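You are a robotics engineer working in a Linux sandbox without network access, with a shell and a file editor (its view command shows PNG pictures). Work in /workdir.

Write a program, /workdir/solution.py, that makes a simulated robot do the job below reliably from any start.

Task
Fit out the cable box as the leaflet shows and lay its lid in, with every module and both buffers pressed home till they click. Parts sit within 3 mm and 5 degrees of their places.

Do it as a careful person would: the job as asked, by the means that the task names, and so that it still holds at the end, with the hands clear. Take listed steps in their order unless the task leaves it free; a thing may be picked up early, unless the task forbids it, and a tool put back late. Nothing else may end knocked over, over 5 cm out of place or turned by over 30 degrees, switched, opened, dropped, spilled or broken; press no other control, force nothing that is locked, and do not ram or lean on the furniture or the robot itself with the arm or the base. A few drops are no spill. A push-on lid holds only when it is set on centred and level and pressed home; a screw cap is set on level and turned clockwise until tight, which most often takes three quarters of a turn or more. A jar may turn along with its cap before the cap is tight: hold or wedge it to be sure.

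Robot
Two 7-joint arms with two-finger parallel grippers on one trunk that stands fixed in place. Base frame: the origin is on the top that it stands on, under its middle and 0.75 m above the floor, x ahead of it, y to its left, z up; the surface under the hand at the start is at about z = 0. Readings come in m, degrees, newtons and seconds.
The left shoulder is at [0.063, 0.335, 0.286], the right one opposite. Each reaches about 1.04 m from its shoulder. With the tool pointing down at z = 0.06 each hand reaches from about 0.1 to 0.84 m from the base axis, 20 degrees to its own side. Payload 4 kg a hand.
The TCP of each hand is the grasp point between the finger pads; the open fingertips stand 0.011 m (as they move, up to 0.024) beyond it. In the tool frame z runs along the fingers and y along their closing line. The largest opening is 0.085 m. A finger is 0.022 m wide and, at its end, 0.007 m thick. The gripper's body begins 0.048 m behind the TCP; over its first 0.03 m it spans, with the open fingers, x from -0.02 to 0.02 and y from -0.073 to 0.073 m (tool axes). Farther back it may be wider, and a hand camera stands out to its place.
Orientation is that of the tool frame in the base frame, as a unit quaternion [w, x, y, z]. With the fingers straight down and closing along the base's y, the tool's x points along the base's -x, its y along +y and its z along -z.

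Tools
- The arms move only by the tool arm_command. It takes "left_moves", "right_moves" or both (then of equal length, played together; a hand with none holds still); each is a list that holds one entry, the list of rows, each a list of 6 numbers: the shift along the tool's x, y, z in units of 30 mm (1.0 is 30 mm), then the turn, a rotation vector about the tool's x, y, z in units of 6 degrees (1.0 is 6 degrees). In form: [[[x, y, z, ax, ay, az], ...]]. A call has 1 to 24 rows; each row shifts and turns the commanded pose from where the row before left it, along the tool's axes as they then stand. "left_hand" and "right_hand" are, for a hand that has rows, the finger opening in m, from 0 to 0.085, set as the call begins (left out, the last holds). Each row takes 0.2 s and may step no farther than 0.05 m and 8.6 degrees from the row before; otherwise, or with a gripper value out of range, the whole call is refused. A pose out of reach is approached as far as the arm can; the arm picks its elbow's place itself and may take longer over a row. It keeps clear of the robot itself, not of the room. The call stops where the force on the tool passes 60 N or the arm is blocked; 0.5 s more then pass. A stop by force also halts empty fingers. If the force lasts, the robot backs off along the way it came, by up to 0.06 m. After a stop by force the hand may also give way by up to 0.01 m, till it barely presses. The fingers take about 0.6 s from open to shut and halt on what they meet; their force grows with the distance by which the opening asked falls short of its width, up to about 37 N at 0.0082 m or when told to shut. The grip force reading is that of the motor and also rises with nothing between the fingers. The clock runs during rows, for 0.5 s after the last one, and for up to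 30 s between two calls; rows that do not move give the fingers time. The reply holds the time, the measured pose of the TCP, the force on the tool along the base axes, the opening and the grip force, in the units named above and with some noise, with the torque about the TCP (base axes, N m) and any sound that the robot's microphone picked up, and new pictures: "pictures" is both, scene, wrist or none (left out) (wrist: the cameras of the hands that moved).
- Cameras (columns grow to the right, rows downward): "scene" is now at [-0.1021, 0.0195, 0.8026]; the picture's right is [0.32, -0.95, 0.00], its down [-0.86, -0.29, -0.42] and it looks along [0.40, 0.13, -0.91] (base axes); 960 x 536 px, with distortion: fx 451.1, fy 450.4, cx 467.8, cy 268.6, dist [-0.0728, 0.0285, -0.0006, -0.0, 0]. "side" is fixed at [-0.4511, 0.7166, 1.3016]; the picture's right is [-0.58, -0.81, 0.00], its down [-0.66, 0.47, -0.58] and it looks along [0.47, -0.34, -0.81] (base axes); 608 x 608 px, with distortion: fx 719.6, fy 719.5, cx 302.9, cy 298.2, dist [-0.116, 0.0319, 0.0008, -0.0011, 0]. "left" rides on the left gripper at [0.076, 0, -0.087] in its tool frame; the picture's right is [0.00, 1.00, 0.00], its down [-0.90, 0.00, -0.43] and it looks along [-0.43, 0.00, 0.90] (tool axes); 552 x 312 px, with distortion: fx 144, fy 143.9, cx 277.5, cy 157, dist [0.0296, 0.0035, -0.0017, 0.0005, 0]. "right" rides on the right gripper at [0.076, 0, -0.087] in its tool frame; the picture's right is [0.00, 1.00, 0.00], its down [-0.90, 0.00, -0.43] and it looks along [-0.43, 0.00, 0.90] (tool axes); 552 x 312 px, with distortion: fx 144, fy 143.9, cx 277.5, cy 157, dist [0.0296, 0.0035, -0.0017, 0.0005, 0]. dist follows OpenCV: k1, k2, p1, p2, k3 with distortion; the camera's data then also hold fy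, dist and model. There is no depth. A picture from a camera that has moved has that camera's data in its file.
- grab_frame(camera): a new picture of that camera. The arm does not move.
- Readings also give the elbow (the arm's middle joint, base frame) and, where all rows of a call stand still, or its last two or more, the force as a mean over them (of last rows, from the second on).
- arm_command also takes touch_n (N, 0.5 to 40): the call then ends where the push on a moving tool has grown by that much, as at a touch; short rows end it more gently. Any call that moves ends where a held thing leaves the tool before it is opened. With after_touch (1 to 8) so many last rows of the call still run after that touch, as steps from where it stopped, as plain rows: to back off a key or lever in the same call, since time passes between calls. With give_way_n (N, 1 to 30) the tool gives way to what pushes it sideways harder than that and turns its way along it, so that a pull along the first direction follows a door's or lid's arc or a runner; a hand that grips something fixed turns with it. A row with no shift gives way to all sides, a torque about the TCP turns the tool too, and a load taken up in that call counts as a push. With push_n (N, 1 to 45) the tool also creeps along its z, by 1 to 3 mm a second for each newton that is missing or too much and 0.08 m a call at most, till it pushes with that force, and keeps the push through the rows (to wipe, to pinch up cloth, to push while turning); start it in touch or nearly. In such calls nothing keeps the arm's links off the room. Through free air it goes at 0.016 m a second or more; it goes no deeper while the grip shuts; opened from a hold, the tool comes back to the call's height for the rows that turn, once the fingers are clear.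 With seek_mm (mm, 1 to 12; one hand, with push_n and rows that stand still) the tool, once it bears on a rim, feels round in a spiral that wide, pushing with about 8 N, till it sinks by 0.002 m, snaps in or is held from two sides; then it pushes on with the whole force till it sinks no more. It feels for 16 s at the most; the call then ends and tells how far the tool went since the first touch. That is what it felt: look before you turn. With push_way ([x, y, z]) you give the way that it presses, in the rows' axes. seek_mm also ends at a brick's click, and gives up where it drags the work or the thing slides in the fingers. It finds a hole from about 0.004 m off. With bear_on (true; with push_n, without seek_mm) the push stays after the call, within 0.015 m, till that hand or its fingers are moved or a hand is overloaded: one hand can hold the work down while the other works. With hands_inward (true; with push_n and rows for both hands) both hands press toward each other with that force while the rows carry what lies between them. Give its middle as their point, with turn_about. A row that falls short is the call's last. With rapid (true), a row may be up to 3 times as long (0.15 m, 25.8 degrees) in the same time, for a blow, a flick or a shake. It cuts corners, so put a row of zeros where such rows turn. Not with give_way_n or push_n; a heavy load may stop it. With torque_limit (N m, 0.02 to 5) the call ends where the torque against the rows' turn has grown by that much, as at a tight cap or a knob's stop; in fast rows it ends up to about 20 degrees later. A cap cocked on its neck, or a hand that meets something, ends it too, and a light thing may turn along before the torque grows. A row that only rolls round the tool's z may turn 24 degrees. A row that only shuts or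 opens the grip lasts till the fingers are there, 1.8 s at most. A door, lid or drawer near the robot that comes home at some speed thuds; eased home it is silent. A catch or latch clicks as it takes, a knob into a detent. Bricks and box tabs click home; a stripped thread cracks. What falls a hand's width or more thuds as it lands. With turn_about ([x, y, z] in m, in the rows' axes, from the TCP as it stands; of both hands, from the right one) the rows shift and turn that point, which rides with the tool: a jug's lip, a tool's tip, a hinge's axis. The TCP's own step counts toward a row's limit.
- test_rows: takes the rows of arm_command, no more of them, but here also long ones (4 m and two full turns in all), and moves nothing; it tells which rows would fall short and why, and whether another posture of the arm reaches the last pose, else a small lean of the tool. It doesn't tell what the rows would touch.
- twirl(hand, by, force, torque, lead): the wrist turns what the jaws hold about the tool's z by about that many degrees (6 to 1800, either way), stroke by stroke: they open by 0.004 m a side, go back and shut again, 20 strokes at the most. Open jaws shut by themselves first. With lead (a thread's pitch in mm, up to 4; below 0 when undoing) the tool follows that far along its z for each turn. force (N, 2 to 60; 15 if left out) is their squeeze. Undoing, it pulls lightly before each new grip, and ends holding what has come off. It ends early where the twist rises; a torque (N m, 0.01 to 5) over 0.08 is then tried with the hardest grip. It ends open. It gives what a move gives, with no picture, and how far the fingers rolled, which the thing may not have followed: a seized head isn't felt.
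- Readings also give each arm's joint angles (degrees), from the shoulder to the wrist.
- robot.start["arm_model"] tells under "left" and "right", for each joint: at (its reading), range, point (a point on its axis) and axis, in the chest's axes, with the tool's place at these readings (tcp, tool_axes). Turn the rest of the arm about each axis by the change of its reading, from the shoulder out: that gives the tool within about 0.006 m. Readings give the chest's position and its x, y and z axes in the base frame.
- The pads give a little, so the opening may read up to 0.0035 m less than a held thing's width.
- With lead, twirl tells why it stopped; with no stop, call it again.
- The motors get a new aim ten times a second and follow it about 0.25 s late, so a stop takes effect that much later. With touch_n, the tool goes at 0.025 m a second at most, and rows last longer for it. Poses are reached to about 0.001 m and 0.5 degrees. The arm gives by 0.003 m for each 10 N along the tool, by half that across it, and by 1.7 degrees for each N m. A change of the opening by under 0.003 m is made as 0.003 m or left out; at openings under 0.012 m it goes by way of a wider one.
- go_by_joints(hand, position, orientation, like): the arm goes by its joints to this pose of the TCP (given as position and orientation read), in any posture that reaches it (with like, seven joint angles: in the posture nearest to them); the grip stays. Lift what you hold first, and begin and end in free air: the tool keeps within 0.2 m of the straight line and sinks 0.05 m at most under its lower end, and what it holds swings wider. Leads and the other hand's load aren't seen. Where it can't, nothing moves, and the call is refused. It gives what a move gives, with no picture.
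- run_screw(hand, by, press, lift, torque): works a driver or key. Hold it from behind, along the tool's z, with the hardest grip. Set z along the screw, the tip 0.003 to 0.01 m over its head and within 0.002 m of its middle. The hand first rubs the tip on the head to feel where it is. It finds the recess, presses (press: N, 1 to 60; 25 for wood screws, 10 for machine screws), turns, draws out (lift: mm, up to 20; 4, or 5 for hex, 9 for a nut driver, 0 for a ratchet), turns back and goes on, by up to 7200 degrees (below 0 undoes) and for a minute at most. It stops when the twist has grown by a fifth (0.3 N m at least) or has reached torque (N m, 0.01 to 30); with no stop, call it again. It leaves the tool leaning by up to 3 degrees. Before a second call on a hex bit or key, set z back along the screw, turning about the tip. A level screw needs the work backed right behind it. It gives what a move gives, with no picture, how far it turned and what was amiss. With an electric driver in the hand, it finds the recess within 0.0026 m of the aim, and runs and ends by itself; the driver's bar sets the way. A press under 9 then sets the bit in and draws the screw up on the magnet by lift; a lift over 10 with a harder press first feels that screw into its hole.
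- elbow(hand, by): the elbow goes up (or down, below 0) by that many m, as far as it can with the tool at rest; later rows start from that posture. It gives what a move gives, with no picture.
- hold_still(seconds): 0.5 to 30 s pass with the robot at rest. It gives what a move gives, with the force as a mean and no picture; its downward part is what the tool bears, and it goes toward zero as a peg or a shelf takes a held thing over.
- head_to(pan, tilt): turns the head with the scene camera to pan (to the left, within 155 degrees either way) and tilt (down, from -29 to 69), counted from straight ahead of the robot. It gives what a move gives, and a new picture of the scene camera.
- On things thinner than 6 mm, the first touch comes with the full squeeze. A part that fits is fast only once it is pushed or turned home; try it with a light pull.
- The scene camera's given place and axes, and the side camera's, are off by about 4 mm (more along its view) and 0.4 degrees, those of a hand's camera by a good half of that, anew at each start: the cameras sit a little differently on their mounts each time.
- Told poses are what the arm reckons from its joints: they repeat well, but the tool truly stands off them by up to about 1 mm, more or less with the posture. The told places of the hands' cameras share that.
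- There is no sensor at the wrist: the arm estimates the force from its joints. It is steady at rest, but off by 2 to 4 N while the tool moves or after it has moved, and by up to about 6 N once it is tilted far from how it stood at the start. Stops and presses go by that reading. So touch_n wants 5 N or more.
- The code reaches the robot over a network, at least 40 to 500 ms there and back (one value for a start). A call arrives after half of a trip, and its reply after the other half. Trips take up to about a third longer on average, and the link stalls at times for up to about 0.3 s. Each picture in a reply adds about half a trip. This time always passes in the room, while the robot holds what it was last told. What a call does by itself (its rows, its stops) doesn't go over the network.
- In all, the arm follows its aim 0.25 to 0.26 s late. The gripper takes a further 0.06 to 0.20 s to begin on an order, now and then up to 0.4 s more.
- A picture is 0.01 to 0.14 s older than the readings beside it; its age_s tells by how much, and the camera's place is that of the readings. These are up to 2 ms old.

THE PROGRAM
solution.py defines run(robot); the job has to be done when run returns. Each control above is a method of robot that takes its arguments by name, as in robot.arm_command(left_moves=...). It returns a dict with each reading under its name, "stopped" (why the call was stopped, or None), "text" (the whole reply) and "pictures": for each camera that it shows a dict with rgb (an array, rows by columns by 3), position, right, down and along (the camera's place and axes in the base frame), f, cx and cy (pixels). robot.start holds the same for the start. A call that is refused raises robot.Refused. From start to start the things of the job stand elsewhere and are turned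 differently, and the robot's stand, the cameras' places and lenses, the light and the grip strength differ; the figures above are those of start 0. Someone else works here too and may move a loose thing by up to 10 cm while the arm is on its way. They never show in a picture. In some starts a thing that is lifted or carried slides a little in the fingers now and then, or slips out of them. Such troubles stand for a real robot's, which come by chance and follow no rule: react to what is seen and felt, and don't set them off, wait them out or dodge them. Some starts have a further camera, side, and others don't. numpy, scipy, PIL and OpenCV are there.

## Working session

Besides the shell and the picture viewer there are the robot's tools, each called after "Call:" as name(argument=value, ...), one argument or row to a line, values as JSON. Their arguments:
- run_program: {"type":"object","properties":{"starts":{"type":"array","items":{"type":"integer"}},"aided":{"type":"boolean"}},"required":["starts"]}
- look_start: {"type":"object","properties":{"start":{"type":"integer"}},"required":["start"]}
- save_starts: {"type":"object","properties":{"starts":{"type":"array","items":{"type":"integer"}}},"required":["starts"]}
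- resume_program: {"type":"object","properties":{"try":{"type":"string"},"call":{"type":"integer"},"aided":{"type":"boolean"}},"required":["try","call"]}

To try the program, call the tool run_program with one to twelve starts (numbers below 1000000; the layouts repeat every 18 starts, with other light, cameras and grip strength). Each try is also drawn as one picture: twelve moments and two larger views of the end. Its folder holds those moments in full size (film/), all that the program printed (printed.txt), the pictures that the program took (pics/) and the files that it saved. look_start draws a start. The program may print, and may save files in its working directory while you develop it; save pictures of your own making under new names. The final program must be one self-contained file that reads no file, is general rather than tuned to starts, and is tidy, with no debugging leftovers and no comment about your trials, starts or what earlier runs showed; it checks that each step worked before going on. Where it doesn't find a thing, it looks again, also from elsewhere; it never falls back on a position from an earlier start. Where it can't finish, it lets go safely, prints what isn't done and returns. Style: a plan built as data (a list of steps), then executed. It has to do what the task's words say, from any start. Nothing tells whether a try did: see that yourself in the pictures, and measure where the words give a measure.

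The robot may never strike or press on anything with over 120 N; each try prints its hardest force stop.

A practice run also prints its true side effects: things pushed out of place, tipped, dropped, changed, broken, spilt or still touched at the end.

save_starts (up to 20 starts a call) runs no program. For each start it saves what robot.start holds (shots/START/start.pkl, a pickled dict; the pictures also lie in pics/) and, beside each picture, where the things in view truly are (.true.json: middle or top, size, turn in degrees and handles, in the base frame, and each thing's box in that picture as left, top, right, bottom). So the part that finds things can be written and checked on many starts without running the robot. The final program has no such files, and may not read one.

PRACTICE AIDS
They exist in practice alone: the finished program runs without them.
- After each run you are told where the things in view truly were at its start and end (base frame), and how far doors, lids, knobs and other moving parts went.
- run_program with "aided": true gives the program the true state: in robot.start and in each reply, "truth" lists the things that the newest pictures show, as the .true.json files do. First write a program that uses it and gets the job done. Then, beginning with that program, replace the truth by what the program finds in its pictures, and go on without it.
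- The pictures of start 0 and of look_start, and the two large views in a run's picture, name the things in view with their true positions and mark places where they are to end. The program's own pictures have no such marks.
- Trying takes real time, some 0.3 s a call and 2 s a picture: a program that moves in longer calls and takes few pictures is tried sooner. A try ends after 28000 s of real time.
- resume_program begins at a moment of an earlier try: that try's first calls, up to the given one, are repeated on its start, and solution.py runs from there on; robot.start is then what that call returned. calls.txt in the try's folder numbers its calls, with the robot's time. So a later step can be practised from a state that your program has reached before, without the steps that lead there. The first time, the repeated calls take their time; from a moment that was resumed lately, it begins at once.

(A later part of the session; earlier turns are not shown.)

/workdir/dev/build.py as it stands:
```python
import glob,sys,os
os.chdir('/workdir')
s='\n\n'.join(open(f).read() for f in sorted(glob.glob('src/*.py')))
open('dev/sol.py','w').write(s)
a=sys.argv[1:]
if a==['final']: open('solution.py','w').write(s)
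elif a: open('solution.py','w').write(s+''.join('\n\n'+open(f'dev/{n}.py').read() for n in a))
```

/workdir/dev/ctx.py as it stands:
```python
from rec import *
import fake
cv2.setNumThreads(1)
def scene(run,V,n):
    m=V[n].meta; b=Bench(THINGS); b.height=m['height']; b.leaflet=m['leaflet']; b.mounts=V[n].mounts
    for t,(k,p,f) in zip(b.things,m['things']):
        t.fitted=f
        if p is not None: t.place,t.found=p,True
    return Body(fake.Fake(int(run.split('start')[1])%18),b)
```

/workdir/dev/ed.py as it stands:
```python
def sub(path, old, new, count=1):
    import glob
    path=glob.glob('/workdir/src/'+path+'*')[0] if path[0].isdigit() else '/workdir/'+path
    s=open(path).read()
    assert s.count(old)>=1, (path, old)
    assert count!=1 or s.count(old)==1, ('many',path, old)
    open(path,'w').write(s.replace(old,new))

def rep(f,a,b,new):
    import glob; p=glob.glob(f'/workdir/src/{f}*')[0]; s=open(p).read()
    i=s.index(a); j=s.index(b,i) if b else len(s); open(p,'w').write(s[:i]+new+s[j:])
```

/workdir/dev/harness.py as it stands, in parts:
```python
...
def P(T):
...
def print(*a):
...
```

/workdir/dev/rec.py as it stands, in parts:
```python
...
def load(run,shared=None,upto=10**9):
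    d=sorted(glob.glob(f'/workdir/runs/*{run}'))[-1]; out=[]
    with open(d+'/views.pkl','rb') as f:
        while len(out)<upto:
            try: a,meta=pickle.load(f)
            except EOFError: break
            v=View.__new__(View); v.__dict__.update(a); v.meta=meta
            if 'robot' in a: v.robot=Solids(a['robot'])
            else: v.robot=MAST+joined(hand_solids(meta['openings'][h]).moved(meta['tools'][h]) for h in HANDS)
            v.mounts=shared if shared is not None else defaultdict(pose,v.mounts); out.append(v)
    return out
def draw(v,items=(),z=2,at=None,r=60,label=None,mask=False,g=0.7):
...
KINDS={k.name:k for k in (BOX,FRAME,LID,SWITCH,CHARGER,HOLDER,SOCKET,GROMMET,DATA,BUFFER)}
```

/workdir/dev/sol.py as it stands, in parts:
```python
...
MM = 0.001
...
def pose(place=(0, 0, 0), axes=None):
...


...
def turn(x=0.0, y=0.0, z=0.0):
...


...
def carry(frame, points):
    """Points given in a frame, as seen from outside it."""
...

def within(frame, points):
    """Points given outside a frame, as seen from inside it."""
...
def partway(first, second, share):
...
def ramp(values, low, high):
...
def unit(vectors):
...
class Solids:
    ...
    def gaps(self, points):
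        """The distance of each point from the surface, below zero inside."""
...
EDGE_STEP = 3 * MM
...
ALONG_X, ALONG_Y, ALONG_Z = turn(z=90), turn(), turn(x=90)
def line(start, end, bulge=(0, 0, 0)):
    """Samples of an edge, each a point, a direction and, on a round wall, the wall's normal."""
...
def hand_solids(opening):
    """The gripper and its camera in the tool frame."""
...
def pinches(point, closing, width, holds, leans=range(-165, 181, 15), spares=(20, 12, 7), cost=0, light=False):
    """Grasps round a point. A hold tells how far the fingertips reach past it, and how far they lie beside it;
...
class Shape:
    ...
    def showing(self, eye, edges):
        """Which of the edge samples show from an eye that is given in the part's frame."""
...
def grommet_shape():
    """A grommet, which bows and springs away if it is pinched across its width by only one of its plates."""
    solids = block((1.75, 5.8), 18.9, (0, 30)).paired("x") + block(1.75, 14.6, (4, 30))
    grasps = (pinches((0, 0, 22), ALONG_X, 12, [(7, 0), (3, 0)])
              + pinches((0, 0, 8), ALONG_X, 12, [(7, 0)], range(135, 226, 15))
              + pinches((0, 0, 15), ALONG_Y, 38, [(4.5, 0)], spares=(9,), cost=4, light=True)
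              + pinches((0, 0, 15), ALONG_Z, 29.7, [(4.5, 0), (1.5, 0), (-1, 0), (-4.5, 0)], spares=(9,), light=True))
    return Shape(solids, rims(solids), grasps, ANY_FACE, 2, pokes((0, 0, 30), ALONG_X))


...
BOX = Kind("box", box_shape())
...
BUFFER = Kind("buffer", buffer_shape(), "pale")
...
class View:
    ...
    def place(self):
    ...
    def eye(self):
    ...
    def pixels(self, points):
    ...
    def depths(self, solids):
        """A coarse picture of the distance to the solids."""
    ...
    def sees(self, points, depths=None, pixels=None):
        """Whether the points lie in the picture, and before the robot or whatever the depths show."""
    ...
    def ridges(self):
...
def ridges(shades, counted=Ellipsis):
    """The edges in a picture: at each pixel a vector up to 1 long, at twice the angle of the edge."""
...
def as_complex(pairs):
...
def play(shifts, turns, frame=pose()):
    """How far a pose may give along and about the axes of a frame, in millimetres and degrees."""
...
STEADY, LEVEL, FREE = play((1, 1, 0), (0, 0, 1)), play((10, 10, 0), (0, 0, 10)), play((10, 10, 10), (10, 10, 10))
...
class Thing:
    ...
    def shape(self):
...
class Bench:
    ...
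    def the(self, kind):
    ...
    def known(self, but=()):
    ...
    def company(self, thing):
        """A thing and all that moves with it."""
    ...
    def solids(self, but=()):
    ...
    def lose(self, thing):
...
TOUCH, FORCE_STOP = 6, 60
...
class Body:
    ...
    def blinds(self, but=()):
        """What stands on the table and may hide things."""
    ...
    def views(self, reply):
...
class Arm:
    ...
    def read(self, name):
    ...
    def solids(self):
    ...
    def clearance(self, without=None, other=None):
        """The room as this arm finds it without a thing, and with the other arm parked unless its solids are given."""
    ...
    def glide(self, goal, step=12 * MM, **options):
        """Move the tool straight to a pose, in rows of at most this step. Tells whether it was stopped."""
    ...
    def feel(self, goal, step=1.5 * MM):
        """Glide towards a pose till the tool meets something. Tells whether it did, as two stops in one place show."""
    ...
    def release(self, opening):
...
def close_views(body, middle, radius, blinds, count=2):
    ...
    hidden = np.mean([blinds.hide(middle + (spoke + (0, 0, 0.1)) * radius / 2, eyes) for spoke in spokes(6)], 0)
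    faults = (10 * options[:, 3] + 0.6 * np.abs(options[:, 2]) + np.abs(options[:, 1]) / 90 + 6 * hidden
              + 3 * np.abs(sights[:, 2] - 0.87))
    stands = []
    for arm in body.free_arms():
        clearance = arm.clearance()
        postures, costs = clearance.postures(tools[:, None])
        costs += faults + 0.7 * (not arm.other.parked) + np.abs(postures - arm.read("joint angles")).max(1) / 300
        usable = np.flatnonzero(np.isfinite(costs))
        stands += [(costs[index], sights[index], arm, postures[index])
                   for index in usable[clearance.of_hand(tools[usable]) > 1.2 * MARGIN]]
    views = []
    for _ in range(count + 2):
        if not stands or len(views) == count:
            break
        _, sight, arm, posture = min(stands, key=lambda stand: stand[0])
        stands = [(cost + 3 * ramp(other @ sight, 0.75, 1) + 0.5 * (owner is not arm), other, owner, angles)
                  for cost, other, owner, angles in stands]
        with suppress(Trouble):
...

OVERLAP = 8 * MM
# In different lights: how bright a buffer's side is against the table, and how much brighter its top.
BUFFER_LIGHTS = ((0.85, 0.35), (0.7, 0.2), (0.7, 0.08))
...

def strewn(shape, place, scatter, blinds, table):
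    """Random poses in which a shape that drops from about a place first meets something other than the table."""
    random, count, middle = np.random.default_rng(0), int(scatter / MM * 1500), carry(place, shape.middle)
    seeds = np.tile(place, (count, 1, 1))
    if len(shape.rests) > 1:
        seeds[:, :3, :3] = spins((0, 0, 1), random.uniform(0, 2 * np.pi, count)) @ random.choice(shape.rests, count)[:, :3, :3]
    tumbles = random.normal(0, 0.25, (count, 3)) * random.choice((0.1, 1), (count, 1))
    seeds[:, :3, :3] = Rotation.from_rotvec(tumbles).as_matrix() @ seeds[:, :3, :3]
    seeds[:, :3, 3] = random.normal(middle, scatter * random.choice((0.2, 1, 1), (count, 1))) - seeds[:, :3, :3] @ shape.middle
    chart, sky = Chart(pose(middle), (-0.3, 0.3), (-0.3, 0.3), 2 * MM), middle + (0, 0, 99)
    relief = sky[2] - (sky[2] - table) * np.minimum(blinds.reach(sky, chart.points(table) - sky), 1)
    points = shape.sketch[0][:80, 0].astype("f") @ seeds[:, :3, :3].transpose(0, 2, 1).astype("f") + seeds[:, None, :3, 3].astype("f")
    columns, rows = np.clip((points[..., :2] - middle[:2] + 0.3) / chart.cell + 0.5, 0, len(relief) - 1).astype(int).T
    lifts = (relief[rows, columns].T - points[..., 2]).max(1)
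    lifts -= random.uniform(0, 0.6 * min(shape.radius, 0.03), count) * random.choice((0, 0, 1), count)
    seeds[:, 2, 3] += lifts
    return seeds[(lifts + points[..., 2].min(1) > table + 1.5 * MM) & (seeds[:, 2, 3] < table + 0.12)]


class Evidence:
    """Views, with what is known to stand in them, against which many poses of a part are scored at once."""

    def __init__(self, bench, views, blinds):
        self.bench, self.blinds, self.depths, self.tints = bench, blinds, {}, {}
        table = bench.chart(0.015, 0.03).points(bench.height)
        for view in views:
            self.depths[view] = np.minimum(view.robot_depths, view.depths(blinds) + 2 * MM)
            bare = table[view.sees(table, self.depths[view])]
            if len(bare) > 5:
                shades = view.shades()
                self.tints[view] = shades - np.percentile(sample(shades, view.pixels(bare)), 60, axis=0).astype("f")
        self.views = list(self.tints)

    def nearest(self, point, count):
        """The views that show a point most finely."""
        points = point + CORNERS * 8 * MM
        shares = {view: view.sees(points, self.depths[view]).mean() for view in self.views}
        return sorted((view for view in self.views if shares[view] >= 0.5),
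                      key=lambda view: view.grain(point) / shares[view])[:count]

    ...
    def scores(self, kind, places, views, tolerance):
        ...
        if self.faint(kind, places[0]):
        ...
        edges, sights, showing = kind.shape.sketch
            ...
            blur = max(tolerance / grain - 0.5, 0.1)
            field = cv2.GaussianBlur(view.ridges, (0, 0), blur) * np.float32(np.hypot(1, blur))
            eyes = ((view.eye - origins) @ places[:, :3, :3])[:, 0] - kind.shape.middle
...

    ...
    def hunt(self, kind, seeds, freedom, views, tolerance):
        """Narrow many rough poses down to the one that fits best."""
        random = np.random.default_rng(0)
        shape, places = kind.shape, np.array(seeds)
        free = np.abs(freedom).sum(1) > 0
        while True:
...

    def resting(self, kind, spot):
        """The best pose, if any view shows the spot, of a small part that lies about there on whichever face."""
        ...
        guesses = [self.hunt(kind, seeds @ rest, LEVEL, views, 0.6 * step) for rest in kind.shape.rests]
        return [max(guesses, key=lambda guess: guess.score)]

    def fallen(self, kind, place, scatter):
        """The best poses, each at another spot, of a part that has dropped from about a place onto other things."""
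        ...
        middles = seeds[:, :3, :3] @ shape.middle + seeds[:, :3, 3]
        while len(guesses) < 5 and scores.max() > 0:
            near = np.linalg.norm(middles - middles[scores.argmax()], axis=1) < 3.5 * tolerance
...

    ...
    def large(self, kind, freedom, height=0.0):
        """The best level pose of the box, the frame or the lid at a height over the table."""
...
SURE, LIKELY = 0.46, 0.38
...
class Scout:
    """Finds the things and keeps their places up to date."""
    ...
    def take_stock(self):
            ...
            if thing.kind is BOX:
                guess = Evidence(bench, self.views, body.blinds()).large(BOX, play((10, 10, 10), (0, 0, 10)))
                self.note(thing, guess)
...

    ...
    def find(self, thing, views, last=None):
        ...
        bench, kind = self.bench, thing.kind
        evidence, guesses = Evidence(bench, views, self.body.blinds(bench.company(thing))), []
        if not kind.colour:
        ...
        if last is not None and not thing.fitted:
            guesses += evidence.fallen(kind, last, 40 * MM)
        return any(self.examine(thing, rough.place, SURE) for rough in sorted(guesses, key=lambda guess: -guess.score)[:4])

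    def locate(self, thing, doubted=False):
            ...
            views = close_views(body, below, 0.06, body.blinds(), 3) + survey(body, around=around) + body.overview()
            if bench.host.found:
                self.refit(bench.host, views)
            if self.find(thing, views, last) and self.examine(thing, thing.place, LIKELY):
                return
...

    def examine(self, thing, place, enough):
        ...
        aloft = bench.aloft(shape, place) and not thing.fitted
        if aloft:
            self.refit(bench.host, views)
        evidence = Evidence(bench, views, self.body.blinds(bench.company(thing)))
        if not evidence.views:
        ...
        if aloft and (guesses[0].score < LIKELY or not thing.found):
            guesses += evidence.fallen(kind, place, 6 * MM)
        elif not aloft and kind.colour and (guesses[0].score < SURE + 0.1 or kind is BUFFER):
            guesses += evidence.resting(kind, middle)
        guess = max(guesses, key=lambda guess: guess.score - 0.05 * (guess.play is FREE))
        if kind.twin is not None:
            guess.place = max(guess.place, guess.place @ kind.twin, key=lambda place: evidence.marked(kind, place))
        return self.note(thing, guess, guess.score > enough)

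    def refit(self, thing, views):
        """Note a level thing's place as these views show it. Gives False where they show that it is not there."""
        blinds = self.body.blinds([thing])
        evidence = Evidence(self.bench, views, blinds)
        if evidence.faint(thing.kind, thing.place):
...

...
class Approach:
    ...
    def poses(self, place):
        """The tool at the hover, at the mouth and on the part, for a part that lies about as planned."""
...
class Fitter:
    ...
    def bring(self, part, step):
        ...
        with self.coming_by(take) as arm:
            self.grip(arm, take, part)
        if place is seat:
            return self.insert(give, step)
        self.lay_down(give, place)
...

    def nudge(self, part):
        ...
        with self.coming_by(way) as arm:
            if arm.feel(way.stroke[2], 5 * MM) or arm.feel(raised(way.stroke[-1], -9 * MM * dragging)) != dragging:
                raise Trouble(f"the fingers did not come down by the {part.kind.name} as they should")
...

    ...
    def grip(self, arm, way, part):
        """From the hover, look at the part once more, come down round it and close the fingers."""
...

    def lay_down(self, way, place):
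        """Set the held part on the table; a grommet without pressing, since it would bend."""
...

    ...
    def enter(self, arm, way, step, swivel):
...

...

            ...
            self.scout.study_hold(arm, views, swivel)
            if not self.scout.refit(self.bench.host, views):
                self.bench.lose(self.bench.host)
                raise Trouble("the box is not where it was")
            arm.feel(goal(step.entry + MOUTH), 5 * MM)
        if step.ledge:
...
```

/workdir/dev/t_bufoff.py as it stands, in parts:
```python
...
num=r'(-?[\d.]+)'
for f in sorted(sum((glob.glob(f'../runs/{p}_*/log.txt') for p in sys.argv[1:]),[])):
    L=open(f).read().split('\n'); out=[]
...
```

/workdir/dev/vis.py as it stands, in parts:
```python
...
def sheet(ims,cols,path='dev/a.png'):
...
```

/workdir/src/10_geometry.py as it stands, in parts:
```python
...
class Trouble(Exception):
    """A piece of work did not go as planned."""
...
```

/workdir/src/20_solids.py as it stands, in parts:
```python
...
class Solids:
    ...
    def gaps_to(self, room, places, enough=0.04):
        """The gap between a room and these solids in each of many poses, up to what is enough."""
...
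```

```bash
cd /workdir/dev && cat > mk_cases.py <<'E'
from ctx import *
import re,os
os.makedirs('cases',exist_ok=True)
for d in sorted(glob.glob('../runs/*')):
    run=d.split('/')[-1]
    if not os.path.exists(d+'/log.txt') or not os.path.exists(d+'/views.pkl'): continue
    L=open(d+'/log.txt').read().split('\n'); V=None
    for i,l in enumerate(L):
        if not l.startswith(' DROP') or os.path.exists(f'cases/{run}_{i}.pkl'): continue
        name=l[6:l.index('(')-1]; x,y,z,yaw,tilt=map(float,re.findall(r'-?\d+\.\d',l))
        j=i+1; ns=[]
        while j<len(L) and not L[j].startswith((' note',' est')):
            if L[j].startswith('   view'): ns.append(int(L[j].split()[1]))
            j+=1
        k=j
        while k<len(L) and not L[k].startswith((' move','STEP')): k+=1
        tr=[e for s in L[j:k] if s.startswith(' est') and L[L.index(s,j)+1].startswith(' note '+name) for e in eval(s.split('truth')[1])]
        if not tr: print(run,i,name,'no truth'); continue
        V=V or load(run)
        body=scene(run,V,ns[-1]); b=body.bench
        others=[t.middle for t in b.known() if t.kind.name==name]
        tr=[e for e in tr if all(np.linalg.norm(np.array(e[0])*MM-o)>0.012 for o in others)]
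        if not tr: print(run,i,name,'no truth2'); continue
        e=tr[0]; p=np.array(e[0])*MM; near=b.solids().gaps(p[None])[0]
        print(run,i,name,(x,y,z),e,'gap %.0f'%(near*1e3),'box',(within(b.the(BOX).place,p)*1e3).round(),len(ns))
        if near<KINDS[name].shape.radius:
            last=pose((x*MM,y*MM,z*MM))@turn(z=yaw)@turn(y=tilt)
            vs=[V[n] for n in ns]
            for v in vs: v.mounts=dict(v.mounts)
            pickle.dump((run,name,last,p,vs),open(f'cases/{run}_{i}.pkl','wb'))
E
OMP_NUM_THREADS=1 python mk_cases.py | cut -c1-170; ls cases; du -sh ../runs; df -h /workdir | tail -1
```

```text
023_start41 206 socket (246.7, -100.7, 83.8) ([261.0, -112.0, 32.0], -104.0, 42) gap 18 box [-51.   4.  39.] 9
023_start41 514 grommet (189.8, -30.9, 117.2) ([188.0, -27.0, 62.0], 129.0, 21) gap 18 box [-163.    1.   69.] 9
023_start42 364 charger (301.2, -213.8, 81.5) ([287.0, -249.0, 17.0], 143.0, 75) gap 19 box [ 82. -33.  26.] 9
023_start42 891 buffer (170.8, -128.6, 97.7) ([173.0, -129.0, 4.0], 12.0, 0) gap 6 box [-83. -20.  13.] 9
023_start50 138 switch (163.1, 19.9, 89.2) ([156.0, 26.0, 38.0], 73.0, 45) gap 23 box [-111.   11.   39.] 9
023_start50 1047 lid (146.1, 161.8, 130.1) ([148.0, 162.0, 73.0], 83.0, 0) gap 24 box [23. 31. 74.] 9
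036_start80 252 socket (166.9, 55.5, 53.6) ([141.0, 52.0, 13.0], 20.0, 0) gap 81 box [-189. -147.   17.] 9
036_start80 420 data module (343.0, -388.8, 73.6) ([353.0, -359.0, 18.0], -109.0, 83) gap 67 box [227.  55.  22.] 9
036_start81 380 data module (251.7, 19.1, 68.9) ([315.0, 16.0, 9.0], -57.0, 0) gap 36 box [ -44. -156.   16.] 9
036_start81 548 grommet (167.3, 203.7, 108.4) ([168.0, 204.0, 62.0], -84.0, 0) gap 11 box [159. -30.  69.] 9
036_start81 907 buffer (356.8, 209.5, 64.2) ([353.0, 203.0, -1.0], -68.0, 91) gap 146 box [ 138. -214.    6.] 9
036_start82 249 socket (392.8, -265.6, 63.7) ([362.0, -265.0, 29.0], -134.0, 74) gap 21 box [115.  14.  38.] 9
036_start82 893 socket (369.0, -276.5, 72.6) ([319.0, -273.0, 25.0], -129.0, 31) gap 22 box [103. -34.  34.] 9
036_start82 1213 grommet (336.2, -308.5, 98.0) ([344.0, -289.0, 13.0], 140.0, 90) gap 14 box [133. -28.  22.] 9
036_start83 188 switch (577.1, -282.0, 62.8) ([578.0, -281.0, 11.0], 131.0, 0) gap 17 box [305. 181.  20.] 9
036_start83 354 socket (345.9, -203.2, 67.0) ([332.0, -208.0, 26.0], 46.0, 34) gap 17 box [108.  18.  35.] 9
036_start83 560 charger (274.9, -239.4, 74.3) ([352.0, -216.0, 32.0], -139.0, 180) gap 17 box [125.  29.  41.] 9
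036_start84 138 switch (450.0, -560.6, 54.3) ([451.0, -552.0, 10.0], 95.0, 0) gap 23 box [ -40. -299.   17.] 9
036_start84 326 socket (292.4, -282.5, 82.9) ([293.0, -284.0, 30.0], -143.0, 11) gap 22 box [-1. 10. 37.] 9
036_start84 481 charger (410.0, -438.8, 67.5) ([410.0, -441.0, 10.0], -51.0, 0) gap 122 box [  -5. -185.   17.] 9
036_start84 830 buffer (264.2, -143.9, 65.1) ([272.0, -110.0, -1.0], 139.0, 91) gap 99 box [ 89. 162.   6.] 9
036_start84 1031 buffer (402.8, -219.7, 98.8) ([231.0, -417.0, 45.0], -105.0, 0) gap 4 box [-136.  -53.   52.] 9
036_start85 431 grommet (128.9, -149.3, 79.0) ([17.0, -118.0, 13.0], 56.0, 0) gap 77 box [ -81. -415.   15.] 9
036_start85 586 grommet (404.9, -395.4, 121.8) ([407.0, -396.0, 41.0], 84.0, 0) gap 11 box [159.   2.  43.] 9
023_start41_206.pkl
023_start41_514.pkl
023_start42_364.pkl
023_start42_891.pkl
023_start50_1047.pkl
023_start50_138.pkl
036_start81_548.pkl
036_start82_1213.pkl
036_start82_249.pkl
036_start82_893.pkl
036_start83_188.pkl
036_start83_354.pkl
036_start83_560.pkl
036_start84_1031.pkl
036_start84_138.pkl
036_start84_326.pkl
036_start85_586.pkl
8.2G	../runs
/dev/vda        252G   11G   71G  13% /
```

```bash
cd /workdir/dev && cat > t_cases.py <<'E'
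from ctx import *
import time,sys,os
if os.path.exists('y_try.py') and 'new' in sys.argv:
    import sol; exec(open('y_try.py').read(),sol.__dict__); from sol import *
for f in sorted(glob.glob('cases/*.pkl')):
    run,name,last,p,vs=pickle.load(open(f,'rb'))
    if '84_1031' in f: p=np.array([434,-255,4])*MM
    if '84_138' in f: continue
    for v in vs: v.mounts=defaultdict(pose,v.mounts)
    body=scene(run,vs,-1); b=body.bench; sc=Scout(body); sc.refit(b.host,vs)
    thing=next(t for t in b.things if t.kind.name==name and not t.found); t0=time.time()
    try: ev=Evidence(body,vs,thing)
    except AttributeError: ev=Evidence(b,vs,body.blinds())
    gs=ev.fallen(thing.kind,last,40*MM)
    print(f[6:-4],name,'%.0fs'%(time.time()-t0),' '.join('%s%.2f'%('*' if np.linalg.norm(carry(g.place,thing.shape.middle)-p)<6*MM else '~' if np.linalg.norm(carry(g.place,thing.shape.middle)-p)<20*MM else '',g.score) for g in gs),flush=True)
E
python build.py; OMP_NUM_THREADS=1 python t_cases.py
```

```text
023_start41_206 socket 4s *0.49 0.23 *0.55 0.22 0.25
023_start41_514 grommet 4s 0.34 0.31 0.32 0.34 0.42
023_start42_364 charger 4s *0.47 *0.64 *0.65 ~0.41 ~0.38
023_start42_891 buffer 7s 0.29 0.33 0.24 0.23 0.24
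023_start50_1047 lid 4s 0.35 ~0.46 0.33 0.43 ~0.40
023_start50_138 switch 4s *0.64 *0.59 *0.66 *0.64 *0.64
036_start81_548 grommet 3s 0.31 0.32 0.33 0.30 0.38
036_start82_1213 grommet 3s *0.51 0.39 *0.51 0.37 0.32
036_start82_249 socket 4s 0.30 0.37 0.34 0.39 0.29
036_start82_893 socket 4s *0.55 *0.50 0.27 *0.49 ~0.39
036_start83_188 switch 4s *0.68 *0.73 *0.73 *0.73 *0.73
036_start83_354 socket 4s *0.53 *0.51 *0.51 0.23 0.32
036_start83_560 charger 4s *0.69 ~0.46 *0.70 *0.69 *0.70
036_start84_1031 buffer 5s 0.00 0.33 0.00 0.35 0.34
036_start84_326 socket 4s *0.56 *0.55 0.00 *0.56 *0.56
036_start85_586 grommet 3s 0.30 0.32 *0.51 0.25 ~0.29
```

```bash
cd /workdir/dev && cat > e1.py <<'E'
from ed import sub, rep
sub('62','''    """Views, with what is known to stand in them, against which many poses of a part are scored at once."""

    def __init__(self, bench, views, blinds):
        self.bench, self.blinds, self.depths, self.tints = bench, blinds, {}, {}
        table''','''    """Views, with all else that is known to stand in them, against which many poses of a thing are scored at once."""

    def __init__(self, body, views, thing):
        bench, blinds = body.bench, body.blinds(body.bench.company(thing))
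        self.bench, self.blinds, self.depths, self.tints, self.fields = bench, blinds, {}, {}, {}
        self.decoys = [] if thing.found or not thing.kind.colour else bench.known()
        table''')
sub('62','''    def nearest(self, point, count):''','''    def ridges(self, view):
        """A view's edges; in the search for a lost part, only those that no known thing accounts for."""
        if view not in self.fields:
            drawn = np.zeros_like(view.ridges)
            for other in self.decoys:
                edges = other.shape.edges[other.shape.showing(within(other.place, view.eye), other.shape.edges)]
                edges = edges[view.sees(carry(other.place, edges[:, 0]), cv2.dilate(self.depths[view], None) + 4 * MM)]
                ends = view.pixels(carry(other.place, edges[:, :1] + edges[:, 1:2] * EDGE_STEP * np.array([[-0.5], [0.5]])))
                for (start, end), way in zip(ends.round().astype(int), as_complex(unit(ends[:, 1] - ends[:, 0])) ** 2):
                    cv2.line(drawn, start, end, (float(way.real), float(way.imag)), 3)
            self.fields[view] = view.ridges * ramp((unit(view.ridges) * drawn).sum(2, keepdims=True), 0.8, 0.4).astype("f")
        return self.fields[view]

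    def nearest(self, point, count):''')
sub('62','cv2.GaussianBlur(view.ridges, (0, 0), blur)','cv2.GaussianBlur(self.ridges(view), (0, 0), blur)')
sub('64','Evidence(bench, self.views, body.blinds())','Evidence(body, self.views, thing)')
sub('64','Evidence(bench, views, self.body.blinds(bench.company(thing))), []','Evidence(self.body, views, thing), []')
sub('64','evidence = Evidence(bench, views, self.body.blinds(bench.company(thing)))','evidence = Evidence(self.body, views, thing)')
sub('64','evidence = Evidence(self.bench, views, blinds)','evidence = Evidence(self.body, views, thing)')
E
cp -r ../src /tmp/src_036; python e1.py; python build.py; OMP_NUM_THREADS=1 python t_cases.py 2>&1 | cut -c1-150
```

```text
023_start41_206 socket 4s *0.43 0.18 0.15 ~0.28 0.18
023_start41_514 grommet 3s 0.13 0.12 0.12 0.12 0.12
023_start42_364 charger 3s *0.62 *0.62 *0.62 *0.62 *0.62
023_start42_891 buffer 19s 0.00 0.00 0.00 0.18 ~0.18
023_start50_1047 lid 3s 0.35 ~0.46 0.33 0.43 ~0.40
023_start50_138 switch 4s *0.51 ~0.24 *0.23 *0.31 ~0.27
036_start81_548 grommet 3s 0.25 0.29 0.18 *0.53 0.26
036_start82_1213 grommet 3s *0.52 0.24 *0.51 *0.52 0.22
036_start82_249 socket 4s 0.18 0.18 0.15 0.21 ~0.29
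036_start82_893 socket 4s *0.45 *0.46 *0.45 *0.51 0.21
036_start83_188 switch 4s *0.73 *0.68 *0.73 *0.73 *0.73
036_start83_354 socket 4s 0.18 *0.41 ~0.22 *0.41 ~0.25
036_start83_560 charger 4s *0.69 ~0.43 *0.69 *0.69 *0.69
036_start84_1031 buffer 5s 0.00 0.29 0.00 0.00 0.00
036_start84_326 socket 4s *0.41 0.26 0.15 ~0.29 0.15
036_start85_586 grommet 3s 0.17 0.17 0.19 0.30 0.16
```

```bash
cd /workdir/dev && cat > y_try.py <<'E'
import os
ATT=float(os.environ.get('ATT',0.35)); NC=int(os.environ.get('NC',8)); NV=int(os.environ.get('NV',4))
_r=Evidence.ridges
def _ridges(self,view): return ATT*view.ridges+(1-ATT)*_r(self,view)
Evidence.ridges=_ridges
import inspect
_s=inspect.getsource(strewn).replace("random.choice((0.1, 1), (count, 1))","random.choice((0.1, 1, 3)[:1 + len(shape.rests)], (count, 1))")
exec(_s)
def heaps(self, kind, place, scatter, count):
    shape, middle = kind.shape, carry(place, kind.shape.middle)
    seeds = strewn(shape, place, scatter, self.blinds, self.bench.height)
    views = self.nearest(np.append(middle[:2], self.bench.height + 0.06), NV) if count>2 else self.nearest(middle,3)
    if not views or not len(seeds): return
    tolerance = np.clip(shape.radius / 8, 3.1 * MM, 9 * MM)
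    scores = np.concatenate([self.scores(kind, some, views, tolerance) for some in np.array_split(seeds, 1 + len(seeds) // 5000)])
    middles = seeds[:, :3, :3] @ shape.middle + seeds[:, :3, 3]
    for _ in range(count):
        if scores.max()<=0: return
        near = np.linalg.norm(middles - middles[scores.argmax()], axis=1) < 3.5 * tolerance
        yield seeds[scores.argmax()], seeds[near], views, tolerance
        scores[near] = 0
def fallen(self, kind, place, scatter):
    out=[]
    for best,seeds,views,tol in heaps(self,kind,place,scatter,NC):
        gs=[self.hunt(kind,seeds,FREE,views,tol)]+[self.hunt(kind,s,FREE,v,t) for _,s,v,t in heaps(self,kind,best,6*MM,2)]
        out.append(max(gs,key=lambda g:g.score))
    return out
Evidence.fallen=fallen
E
(OMP_NUM_THREADS=1 python t_cases.py new > o1.txt 2>&1 &  OMP_NUM_THREADS=1 ATT=0 NV=6 python t_cases.py new > o2.txt 2>&1; wait); cut -c1-150 o1.txt o2.txt
```

```text
023_start41_206 socket 13s *0.53 *0.53 0.20 0.19 0.16 0.19 *0.54 0.19
023_start41_514 grommet 11s 0.16 0.13 0.30 0.30 0.25 *0.53 0.15 0.29
023_start42_364 charger 13s *0.63 *0.64 *0.63 *0.64 *0.64 *0.67 *0.66 *0.63
023_start42_891 buffer 60s 0.21 0.17 0.22 *0.50 0.27 ~0.22 0.27 0.20
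023_start50_1047 lid 14s 0.35 ~0.46 0.33 0.44 *0.61 0.34 ~0.41 0.41
023_start50_138 switch 14s *0.60 *0.60 *0.60 *0.58 *0.58 *0.58 *0.56 *0.60
036_start81_548 grommet 12s 0.30 0.30 *0.55 0.30 0.33 0.29 0.23 0.24
036_start82_1213 grommet 12s *0.53 *0.55 *0.52 *0.54 *0.55 0.28 0.27 0.37
036_start82_249 socket 13s ~0.28 0.20 ~0.33 0.24 0.26 0.22 ~0.27 0.21
036_start82_893 socket 13s *0.53 *0.53 *0.53 *0.52 0.20 0.23 *0.52 0.26
036_start83_188 switch 13s *0.73 *0.73 *0.73 *0.73 *0.73 *0.73 *0.73 *0.73
036_start83_354 socket 14s *0.45 *0.47 *0.47 *0.48 *0.47 ~0.29 0.22 0.21
036_start83_560 charger 13s *0.70 *0.70 *0.70 *0.70 *0.70 *0.69 *0.69 *0.46
036_start84_1031 buffer 20s 0.00 0.36 0.38 0.00 0.42 0.26 0.37 0.00
036_start84_326 socket 14s *0.47 0.27 0.25 *0.51 0.27 *0.51 0.27 ~0.26
036_start85_586 grommet 12s 0.19 0.22 0.27 0.20 0.26 0.23 0.23 0.17
023_start41_206 socket 16s *0.50 *0.52 0.16 *0.52 0.18 0.17 0.14 0.15
023_start41_514 grommet 14s 0.17 0.14 0.17 0.29 0.20 0.14 0.16 0.18
023_start42_364 charger 16s *0.64 *0.57 *0.64 *0.64 *0.66 *0.64 *0.52 *0.57
023_start42_891 buffer 50s 0.18 *0.53 *0.45 0.23 0.27 *0.54 0.27 0.22
023_start50_1047 lid 16s 0.31 0.42 0.34 ~0.33 0.33 0.32 *0.50 0.33
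023_start50_138 switch 17s *0.56 *0.56 *0.48 *0.55 *0.56 *0.55 *0.51 *0.56
036_start81_548 grommet 13s *0.54 0.29 0.32 0.29 *0.51 0.33 0.25 0.23
036_start82_1213 grommet 13s *0.53 0.29 0.29 *0.53 *0.55 *0.56 0.32 *0.54
036_start82_249 socket 15s 0.20 0.21 0.22 0.18 0.23 ~0.31 0.19 0.24
036_start82_893 socket 15s *0.52 *0.53 *0.51 *0.40 *0.53 *0.51 0.26 *0.51
036_start83_188 switch 15s *0.74 *0.73 *0.73 *0.74 *0.73 *0.74 *0.73 *0.74
036_start83_354 socket 16s *0.46 *0.43 0.17 *0.44 *0.46 *0.43 0.25 0.23
036_start83_560 charger 15s *0.70 *0.69 *0.70 *0.70 *0.69 *0.69 *0.70 *0.69
036_start84_1031 buffer 23s 0.00 0.41 0.39 0.00 0.28 0.36 0.00 0.20
036_start84_326 socket 16s ~0.33 0.31 0.23 0.20 ~0.33 0.23 0.22 *0.40
036_start85_586 grommet 13s 0.19 0.24 0.25 0.23 0.25 0.19 0.20 0.18
```

```bash
cd /workdir/dev && cat > t_c1.py <<'E'
from ctx import *
import time,sys,os
import sol; exec(open('y_try.py').read(),sol.__dict__); from sol import *
run,name,last,p,vs=pickle.load(open('cases/036_start82_249.pkl','rb'))
for v in vs: v.mounts=defaultdict(pose,v.mounts)
body=scene(run,vs,-1); b=body.bench; sc=Scout(body); sc.refit(b.host,vs)
thing=next(t for t in b.things if t.kind.name==name and not t.found)
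ev=Evidence(body,vs,thing); views=ev.nearest(p,3); print([v.number for v in views])
R=Rotation.random(60000,random_state=1).as_matrix(); S=np.tile(np.eye(4),(len(R),1,1)); S[:,:3,:3]=R; S[:,:3,3]=p-R@thing.shape.middle
s=np.concatenate([ev.scores(thing.kind,x,views,1.5*MM) for x in np.array_split(S,20)])
g=ev.hunt(thing.kind,S[np.argsort(-s)[:48]],FREE,views,1.5*MM); print(g.score,g.support,P(g.place),s.max(), [ev.scores(thing.kind,g.place[None],[v],t)[0].round(2) for v in views for t in (MM,4.4*MM)])
seeds=strewn(thing.shape,g.place,6*MM,ev.blinds,b.height); s=ev.scores(thing.kind,seeds,views,4.4*MM); print(len(seeds),np.sort(s)[-5:])
vis.sheet([draw(v,[(thing.shape,g.place)],3,p,55) for v in views],3,'a.png')
E
OMP_NUM_THREADS=1 python t_c1.py
```

```text
[41, 40, 44]
0.5474127833496546 0.8458697446417954 (375.1 -272.9 24.9 | yaw 166.4 tilt 75.6) 0.26064311425805525 [np.float64(0.48), np.float64(0.38), np.float64(0.32), np.float64(0.44), np.float64(0.27), np.float64(0.2)]
8792 [0.28477041 0.29827307 0.30160272 0.31089106 0.32538144]
```

View /workdir/dev/a.png

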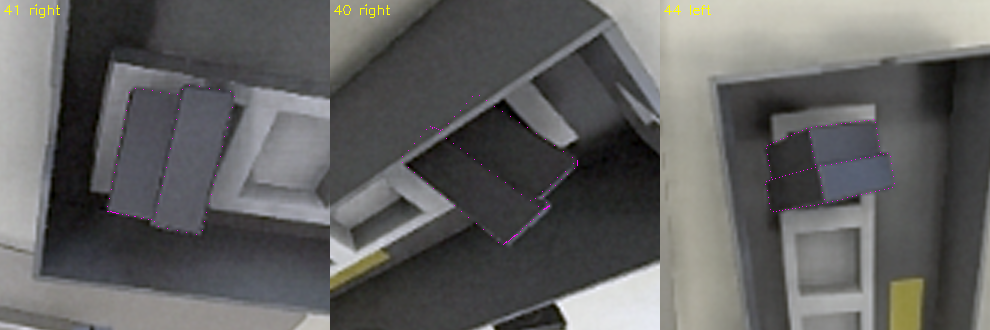

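```bash
cd /workdir/dev && cat > e2.py <<'E'
from ed import sub, rep
sub('62','"""A view\'s edges; in the search for a lost part, only those that no known thing accounts for."""','"""A view\'s edges. In the search for a lost part, those that known things account for count less."""')
sub('62','''            self.fields[view] = view.ridges * ramp((unit(view.ridges) * drawn).sum(2, keepdims=True), 0.8, 0.4).astype("f")''','''            explained = ramp((unit(view.ridges) * drawn).sum(2, keepdims=True), 0.4, 0.8)
            self.fields[view] = view.ridges * (1 - 0.65 * explained).astype("f")''')
sub('62','''    random, count, middle = np.random.default_rng(0), int(scatter / MM * 1500), carry(place, shape.middle)
''','''    count, middle = int(12000 + scatter / MM * 1200), carry(place, shape.middle)
''')
sub('62','random.choice((0.1, 1), (count, 1))','random.choice((0.1, 1, 2, 4, 8)[:1 + len(shape.rests)], (count, 1))')
sub('62','''        random = np.random.default_rng(0)
        shape, places''','''        shape, places''')
sub('62','OVERLAP = 8 * MM\n','random = np.random.default_rng(0)\nOVERLAP = 8 * MM\n')
rep('62','    def fallen(self','        if not views or not len(seeds)','''    def fallen(self, kind, place):
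        """The best poses, each at another spot, of a part that has dropped from a place onto other things."""
        views = self.nearest(np.append(carry(place, kind.shape.middle)[:2], self.bench.height + 0.06), 4)
        guesses = [best([rough] + self.tumbled(kind, rough.place, 6 * MM, self.nearest(rough.middle, 3), 3))
                   for rough in self.tumbled(kind, place, 40 * MM, views, 8)]
        return [guess for guess in guesses if guess is best(
            other for other in guesses if np.linalg.norm(other.middle - guess.middle) < 10 * MM)]

    def tumbled(self, kind, place, scatter, views, count):
        """The best poses, at so many spots, of a part that lies anyhow on other things round about a place."""
        shape, seeds = kind.shape, strewn(kind.shape, place, scatter, self.blinds, self.bench.height)
''')
sub('62','while len(guesses) < 5 and','while len(guesses) < count and')
sub('62','return [max(guesses, key=lambda guess: guess.score)]','return [best(guesses)]')
sub('62','def strewn(','''def best(guesses):
    return max(guesses, key=lambda guess: guess.score)


def strewn(''')
sub('64','evidence.fallen(kind, last, 40 * MM)','evidence.fallen(kind, last)')
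sub('64','''            guesses += evidence.fallen(kind, place, 6 * MM)
''','''            guesses += evidence.tumbled(kind, place, 6 * MM, evidence.views, 5)
''')
sub('64','''            guesses += evidence.resting(kind, middle)
''','''            guesses += evidence.resting(kind, middle)
            if kind is not BUFFER and best(guesses).score < SURE + 0.04:
                guesses.append(evidence.hunt(kind, [best(guesses).place] * 24, FREE, evidence.views, 3 * MM))
''')
sub('64','''            if bench.host.found:
                self.refit(bench.host, views)
''','''            self.watch_box(views)
''')
sub('64','''        if aloft:
            self.refit(bench.host, views)
''','''        if aloft:
            self.watch_box(views)
''')
sub('64','''    def refit(self''','''    def watch_box(self, views):
        host = self.bench.host
        if host.found and not self.refit(host, views):
            self.bench.lose(host)
            raise Trouble("the box is not where it was")

    def refit(self''')
sub('75','''            if not self.scout.refit(self.bench.host, views):
                self.bench.lose(self.bench.host)
                raise Trouble("the box is not where it was")
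''','''            self.scout.watch_box(views)
''')
sub('75','-9 * MM * dragging','-15 * MM * dragging')
sub('75','''            self.grip(arm, take, part)
        if place''','''            self.grip(arm, take, part)
            self.lift(arm, take)
        if place''')
sub('75','''    def lay_down(self''','''    def lift(self, arm, way):
        """Lift a small part clear, unless it drags something heavy along."""
        start, part = arm.tool, arm.held
        if part.kind.colour and any(arm.glide(goal, 5 * MM, touch_n=2 * TOUCH) for goal in way.poses(part.place)[1::-1]):
            arm.feel(start, 5 * MM)
            arm.release(way.opening)
            raise Trouble(f"the {part.kind.name} is caught on something")

    def lay_down(self''')
sub('70','''    usable = np.flatnonzero(np.isfinite(costs))
    if laden''','''    usable = np.flatnonzero(np.isfinite(costs))
    usable = usable[hand_solids(picks[0][0].width).gaps_to(clearance.room, strokes[usable, -1], 2 * MM) > 0]
    if laden''')
sub('25','''              + pinches((0, 0, 15), ALONG_Y, 38''','''              + pinches((0, 13, 15), ALONG_X, 12, [(7, 0), (1, 0)], range(45, 136, 15), cost=2)
              + pinches((0, 0, 15), ALONG_Y, 38''')
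E
python e2.py; grep -n "class Guess" -A14 ../src/35_fit.py; grep -n "def gaps_to" -A14 ../src/20_solids.py; grep -n "random" ../src/45_planner.py ../src/10_geometry.py ../src/40_chain.py ../src/50_leaflet.py
```

```text
61:class Guess:
62-    """A pose of a shape, with the share of its edges that the pictures bear out and how much of them they show."""
63-    shape: Shape
64-    place: np.ndarray
65-    play: np.ndarray
66-    blinds: Solids
67-    support: float = 0.0
68-    shown: float = 0.0
69-    score: float = 0.0
70-
71-
72-def adjust(guesses, views, reaches, mounts=None, lift=0.0):
73-    """Move the guesses onto the edges in the views; with mounts the cameras give too, with lift the table does."""
74-    cameras = sorted({view.camera for view in views}) if mounts is not None else []
75-    sightings = [(index, guess, Sighting(guess.shape, guess.place, view, guess.blinds))
68:    def gaps_to(self, room, places, enough=0.04):
69-        """The gap between a room and these solids in each of many poses, up to what is enough."""
70-        flat = places.reshape(-1, 4, 4)
71-        centres = self.balls[:, :3] @ flat[:, :3, :3].transpose(0, 2, 1) + flat[:, None, :3, 3]
72-        lows, highs = (centres - self.balls[:, 3:]).min(1), (centres + self.balls[:, 3:]).max(1)
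73-        nearest = np.full(len(flat), enough)
74-        for part in room.parts:
75-            place, half, radius = part
76-            span = np.abs(place[:3, :3]) @ half + radius
77-            near = np.maximum(lows - place[:3, 3] - span, place[:3, 3] - span - highs).max(1) < nearest
78-            if near.any():
79-                gaps = Solids([part]).gaps(centres[near]) - self.balls[:, 3]
80-                nearest[near] = np.minimum(nearest[near], gaps.min(1))
81-        return nearest.reshape(places.shape[:-2])
82-
../src/45_planner.py:78:        postures = np.vstack([postures, np.random.default_rng(0).normal(np.repeat([start, goal] * 8 + postures, strays, 0), 15)])
```

```bash
cd /workdir/dev && cat > e3.py <<'E'
from ed import sub, rep
sub('35','''    score: float = 0.0
''','''    score: float = 0.0

    @property
    def middle(self):
        return carry(self.place, self.shape.middle)
''')
sub('75','''        start, part = arm.tool, arm.held
        if part.kind.colour and any(arm.glide(goal, 5 * MM, touch_n=2 * TOUCH) for goal in way.poses(part.place)[1::-1]):
''','''        start, part = arm.tool, arm.held
        hover, mouth, _ = way.poses(part.place)
        if part.kind.colour and any(arm.glide(goal, 5 * MM, touch_n=2 * TOUCH) for goal in (mouth, partway(mouth, hover, 0.2))):
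''')
E
python e3.py; python build.py; (OMP_NUM_THREADS=1 python t_cases.py > o1.txt 2>&1 &) ; cd ..; for r in 022_start26 023_start47 023_start50 034_start76; do echo $r; grep -n "note \(box\|frame\)" runs/$r/log.txt | grep -B1 -A1 REJ | cut -c1-110 | head -9; done; sleep 240; cut -c1-150 dev/o1.txt
```

```text
022_start26
678: note box (292.5 -134.3 -3.9 | yaw -88.5 tilt 0.0) sup 0.87 shown 231 score 0.00 ok
679: note frame (430.6 87.3 43.3 | yaw -83.1 tilt 1.2) sup 0.28 shown 912 score 0.26 REJECTED
699: note frame (433.8 87.6 -3.9 | yaw -83.1 tilt 0.0) sup 0.91 shown 2745 score 0.70 ok
--
1223: note frame (295.1 -129.7 39.1 | yaw -89.8 tilt 0.0) sup 0.65 shown 527 score 0.00 ok
1240: note frame (295.5 -129.0 39.1 | yaw -89.9 tilt 0.0) sup 0.30 shown 208 score 0.00 REJECTED
1247: note frame (295.3 -130.9 39.1 | yaw -93.7 tilt 0.0) sup 0.67 shown 634 score 0.00 ok
023_start47
63: note frame (291.4 103.6 -11.5 | yaw -50.4 tilt 0.0) sup 0.76 shown 2088 score 0.57 ok
254: note box (258.1 -128.0 -8.7 | yaw -56.0 tilt 0.0) sup 0.03 shown 1936 score 0.00 REJECTED
262: note box (257.6 -128.3 -8.7 | yaw -56.3 tilt 0.0) sup 0.02 shown 248 score 0.00 REJECTED
272: note box (257.6 -128.1 -8.7 | yaw -56.3 tilt 0.0) sup 0.00 shown 300 score 0.00 REJECTED
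344: note box (260.8 -133.1 -8.7 | yaw -57.0 tilt 0.0) sup 0.06 shown 392 score 0.00 REJECTED
377: note box (279.5 84.6 -8.7 | yaw -50.3 tilt 0.0) sup 0.19 shown 2108 score 0.19 REJECTED
385: note box (280.6 79.2 -8.7 | yaw -50.3 tilt 0.0) sup 0.22 shown 1144 score 0.19 REJECTED
441: note box (269.9 69.0 -8.7 | yaw -50.1 tilt 0.0) sup 0.18 shown 2085 score 0.17 REJECTED
450: note box (272.2 74.6 -8.7 | yaw -50.3 tilt 0.0) sup 0.22 shown 807 score 0.22 REJECTED
023_start50
1020: note frame (176.3 136.0 42.3 | yaw 84.1 tilt 0.0) sup 0.84 shown 382 score 0.00 ok
1077: note frame (178.0 135.3 42.3 | yaw 84.1 tilt 0.0) sup 0.34 shown 2629 score 0.00 REJECTED
1086: note frame (177.8 134.7 42.3 | yaw 84.1 tilt 0.0) sup 0.45 shown 1030 score 0.00 ok
034_start76
196: note box (231.5 -408.8 -8.5 | yaw 45.6 tilt 0.0) sup 0.45 shown 1877 score 0.00 ok
224: note box (230.6 -408.8 -8.5 | yaw 45.3 tilt 0.0) sup 0.32 shown 707 score 0.00 REJECTED
252: note box (214.1 -392.1 -8.5 | yaw -134.4 tilt 0.0) sup 0.85 shown 2551 score 0.65 ok
Traceback (most recent call last):
  File "/workdir/dev/t_cases.py", line 14, in <module>
    gs=ev.fallen(thing.kind,last,40*MM)
TypeError: Evidence.fallen() takes 3 positional arguments but 4 were given
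```

```bash
cd /workdir/dev && grep -c "reverse" ../runs/034_start76/solution.py; grep -n "note box\| cal " ../runs/034_start76/log.txt | head -6 | cut -c1-120; cat > e4.py <<'E'
from ed import sub, rep
rep('64','    def watch_box(self','            self.bench.lose(host)','''    def watch_box(self, views):
        """Make sure by these views that the box has not moved, unless a lost frame or lid may be hiding it."""
        host, bare = self.bench.host, all(thing.found or thing.kind.colour for thing in self.bench.things)
        if host.found and not self.refit(host, views) and bare:
''')
E
python e4.py; python build.py; sed -i 's/last,40\*MM)/last)/' t_cases.py; OMP_NUM_THREADS=1 python t_cases.py 2>&1 | cut -c1-150
```

```text
2
60: note box (225.8 -405.2 -15.1 | yaw 45.8 tilt 0.0) sup 0.52 shown 1292 score 0.35 ok
61: cal h -12.3 {'right': [3.56, 1.39, 0.5, -0.01, 0.05, 0.17], 'left': [-1.46, 0.65, 1.17, -0.04, 0.06, 0.17]}
63: cal h -11.0 {'right': [2.27, 1.86, 0.26, 0.03, 0.28, 0.15], 'left': [-0.3, 0.37, -0.21, -0.15, -0.14, -0.0]}
65: cal h -9.8 {'right': [2.42, 1.93, -0.76, -0.05, 0.25, 0.14], 'left': [-0.51, 0.52, -1.18, -0.21, -0.12, 0.0]}
159: cal h -8.5 {'right': [2.56, 2.73, -1.9, -0.01, 0.23, 0.15], 'left': [-0.58, 1.17, -2.18, -0.21, -0.11, 0.02]}
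196: note box (231.5 -408.8 -8.5 | yaw 45.6 tilt 0.0) sup 0.45 shown 1877 score 0.00 ok
023_start41_206 socket 18s 0.23 *0.54
023_start41_514 grommet 15s 0.15 0.17 *0.53 0.30 0.21
023_start42_364 charger 18s *0.64
023_start42_891 buffer 68s 0.27 0.29 *0.54
023_start50_1047 lid 18s 0.35 0.42 *0.49 ~0.43
023_start50_138 switch 20s *0.60
036_start81_548 grommet 16s 0.36 *0.55 0.30 0.30 ~0.31
036_start82_1213 grommet 16s *0.56 0.31 0.33
036_start82_249 socket 19s 0.20 *0.55 0.20 0.24 0.24
036_start82_893 socket 18s ~0.39 *0.53 0.22 0.33 0.29
036_start83_188 switch 19s *0.73
036_start83_354 socket 19s 0.22 *0.48 0.19
036_start83_560 charger 19s *0.70
036_start84_1031 buffer 24s 0.00 0.40 0.00 0.45 0.28
036_start84_326 socket 18s 0.25 *0.51 0.23 0.28 0.19
036_start85_586 grommet 14s 0.18 0.22 0.21 0.33 0.27 0.26 0.30 0.17
```

```bash
cd /workdir/dev && cat > t_box.py <<'E'
from ctx import *
import sys,time
def stockviews(run):
    L=open(f'../runs/{run}/log.txt').read().split('\n'); ns=[]
    for l in L:
        if l.startswith(' note'): break
        if l.startswith('   view'): ns.append((int(l.split()[1]),l.split()[2]))
    first=max(i for i,(n,c) in enumerate(ns) if c=='scene')
    V=load(run,shared=defaultdict(pose),upto=ns[-1][0]+1)
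    return V,[V[n] for n,c in ns[first:]]
if __name__=='__main__':
  for run in sys.argv[1:]:
    V,vs=stockviews(run); body=scene(run,V,-1); b=body.bench; t0=time.time()
    ev=Evidence(body,vs,b.the(BOX)); h=ev.hunt; out=[]
    def hunt(kind,seeds,*a):
        g=h(kind,seeds,*a); print('  ',P(seeds[0]),'->',P(g.place),'%.2f %.2f'%(g.support,g.score),[v.camera for v in a[1]]); return g
    ev.hunt=hunt
    g=ev.large(BOX,play((10,10,10),(0,0,10))); print(run,time.time()-t0)
E
OMP_NUM_THREADS=1 python t_box.py 034_start76 | cut -c1-200; cd ..; for f in runs/0[23]*/log.txt; do grep -m1 "note box" $f | grep -v "score 0.00" | sed 's/.*sup \([0-9.]*\).*/\1/'; done | tr '\n' ' '
```

```text
   (207.6 -388.8 0.0 | yaw -133.0 tilt 0.0) -> (208.2 -390.9 -2.0 | yaw -134.5 tilt 0.0) 0.48 0.37 ['side', 'right', 'scene', 'left', 'right']
   (207.6 -388.8 0.0 | yaw 47.0 tilt 0.0) -> (224.2 -402.1 -18.1 | yaw 47.2 tilt 0.0) 0.43 0.32 ['side', 'right', 'scene', 'left', 'right']
   (223.3 -406.9 0.0 | yaw 44.0 tilt 0.0) -> (228.7 -406.3 -20.5 | yaw 46.1 tilt 0.0) 0.46 0.36 ['side', 'right', 'scene', 'right', 'left']
034_start76 1.773080587387085
0.81 0.76 0.74 0.56 0.71 0.71 0.76 0.63 0.81 0.67 0.69 0.74 0.65 0.73 0.74 0.62 0.72 0.76 0.74 0.60 0.76 0.64 0.87 0.72 0.67 0.58 0.59 0.54 0.72 0.78 0.79 0.52 0.56 0.78 0.85 0.75 0.71 0.83 0.65 0.65 0.58 
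```

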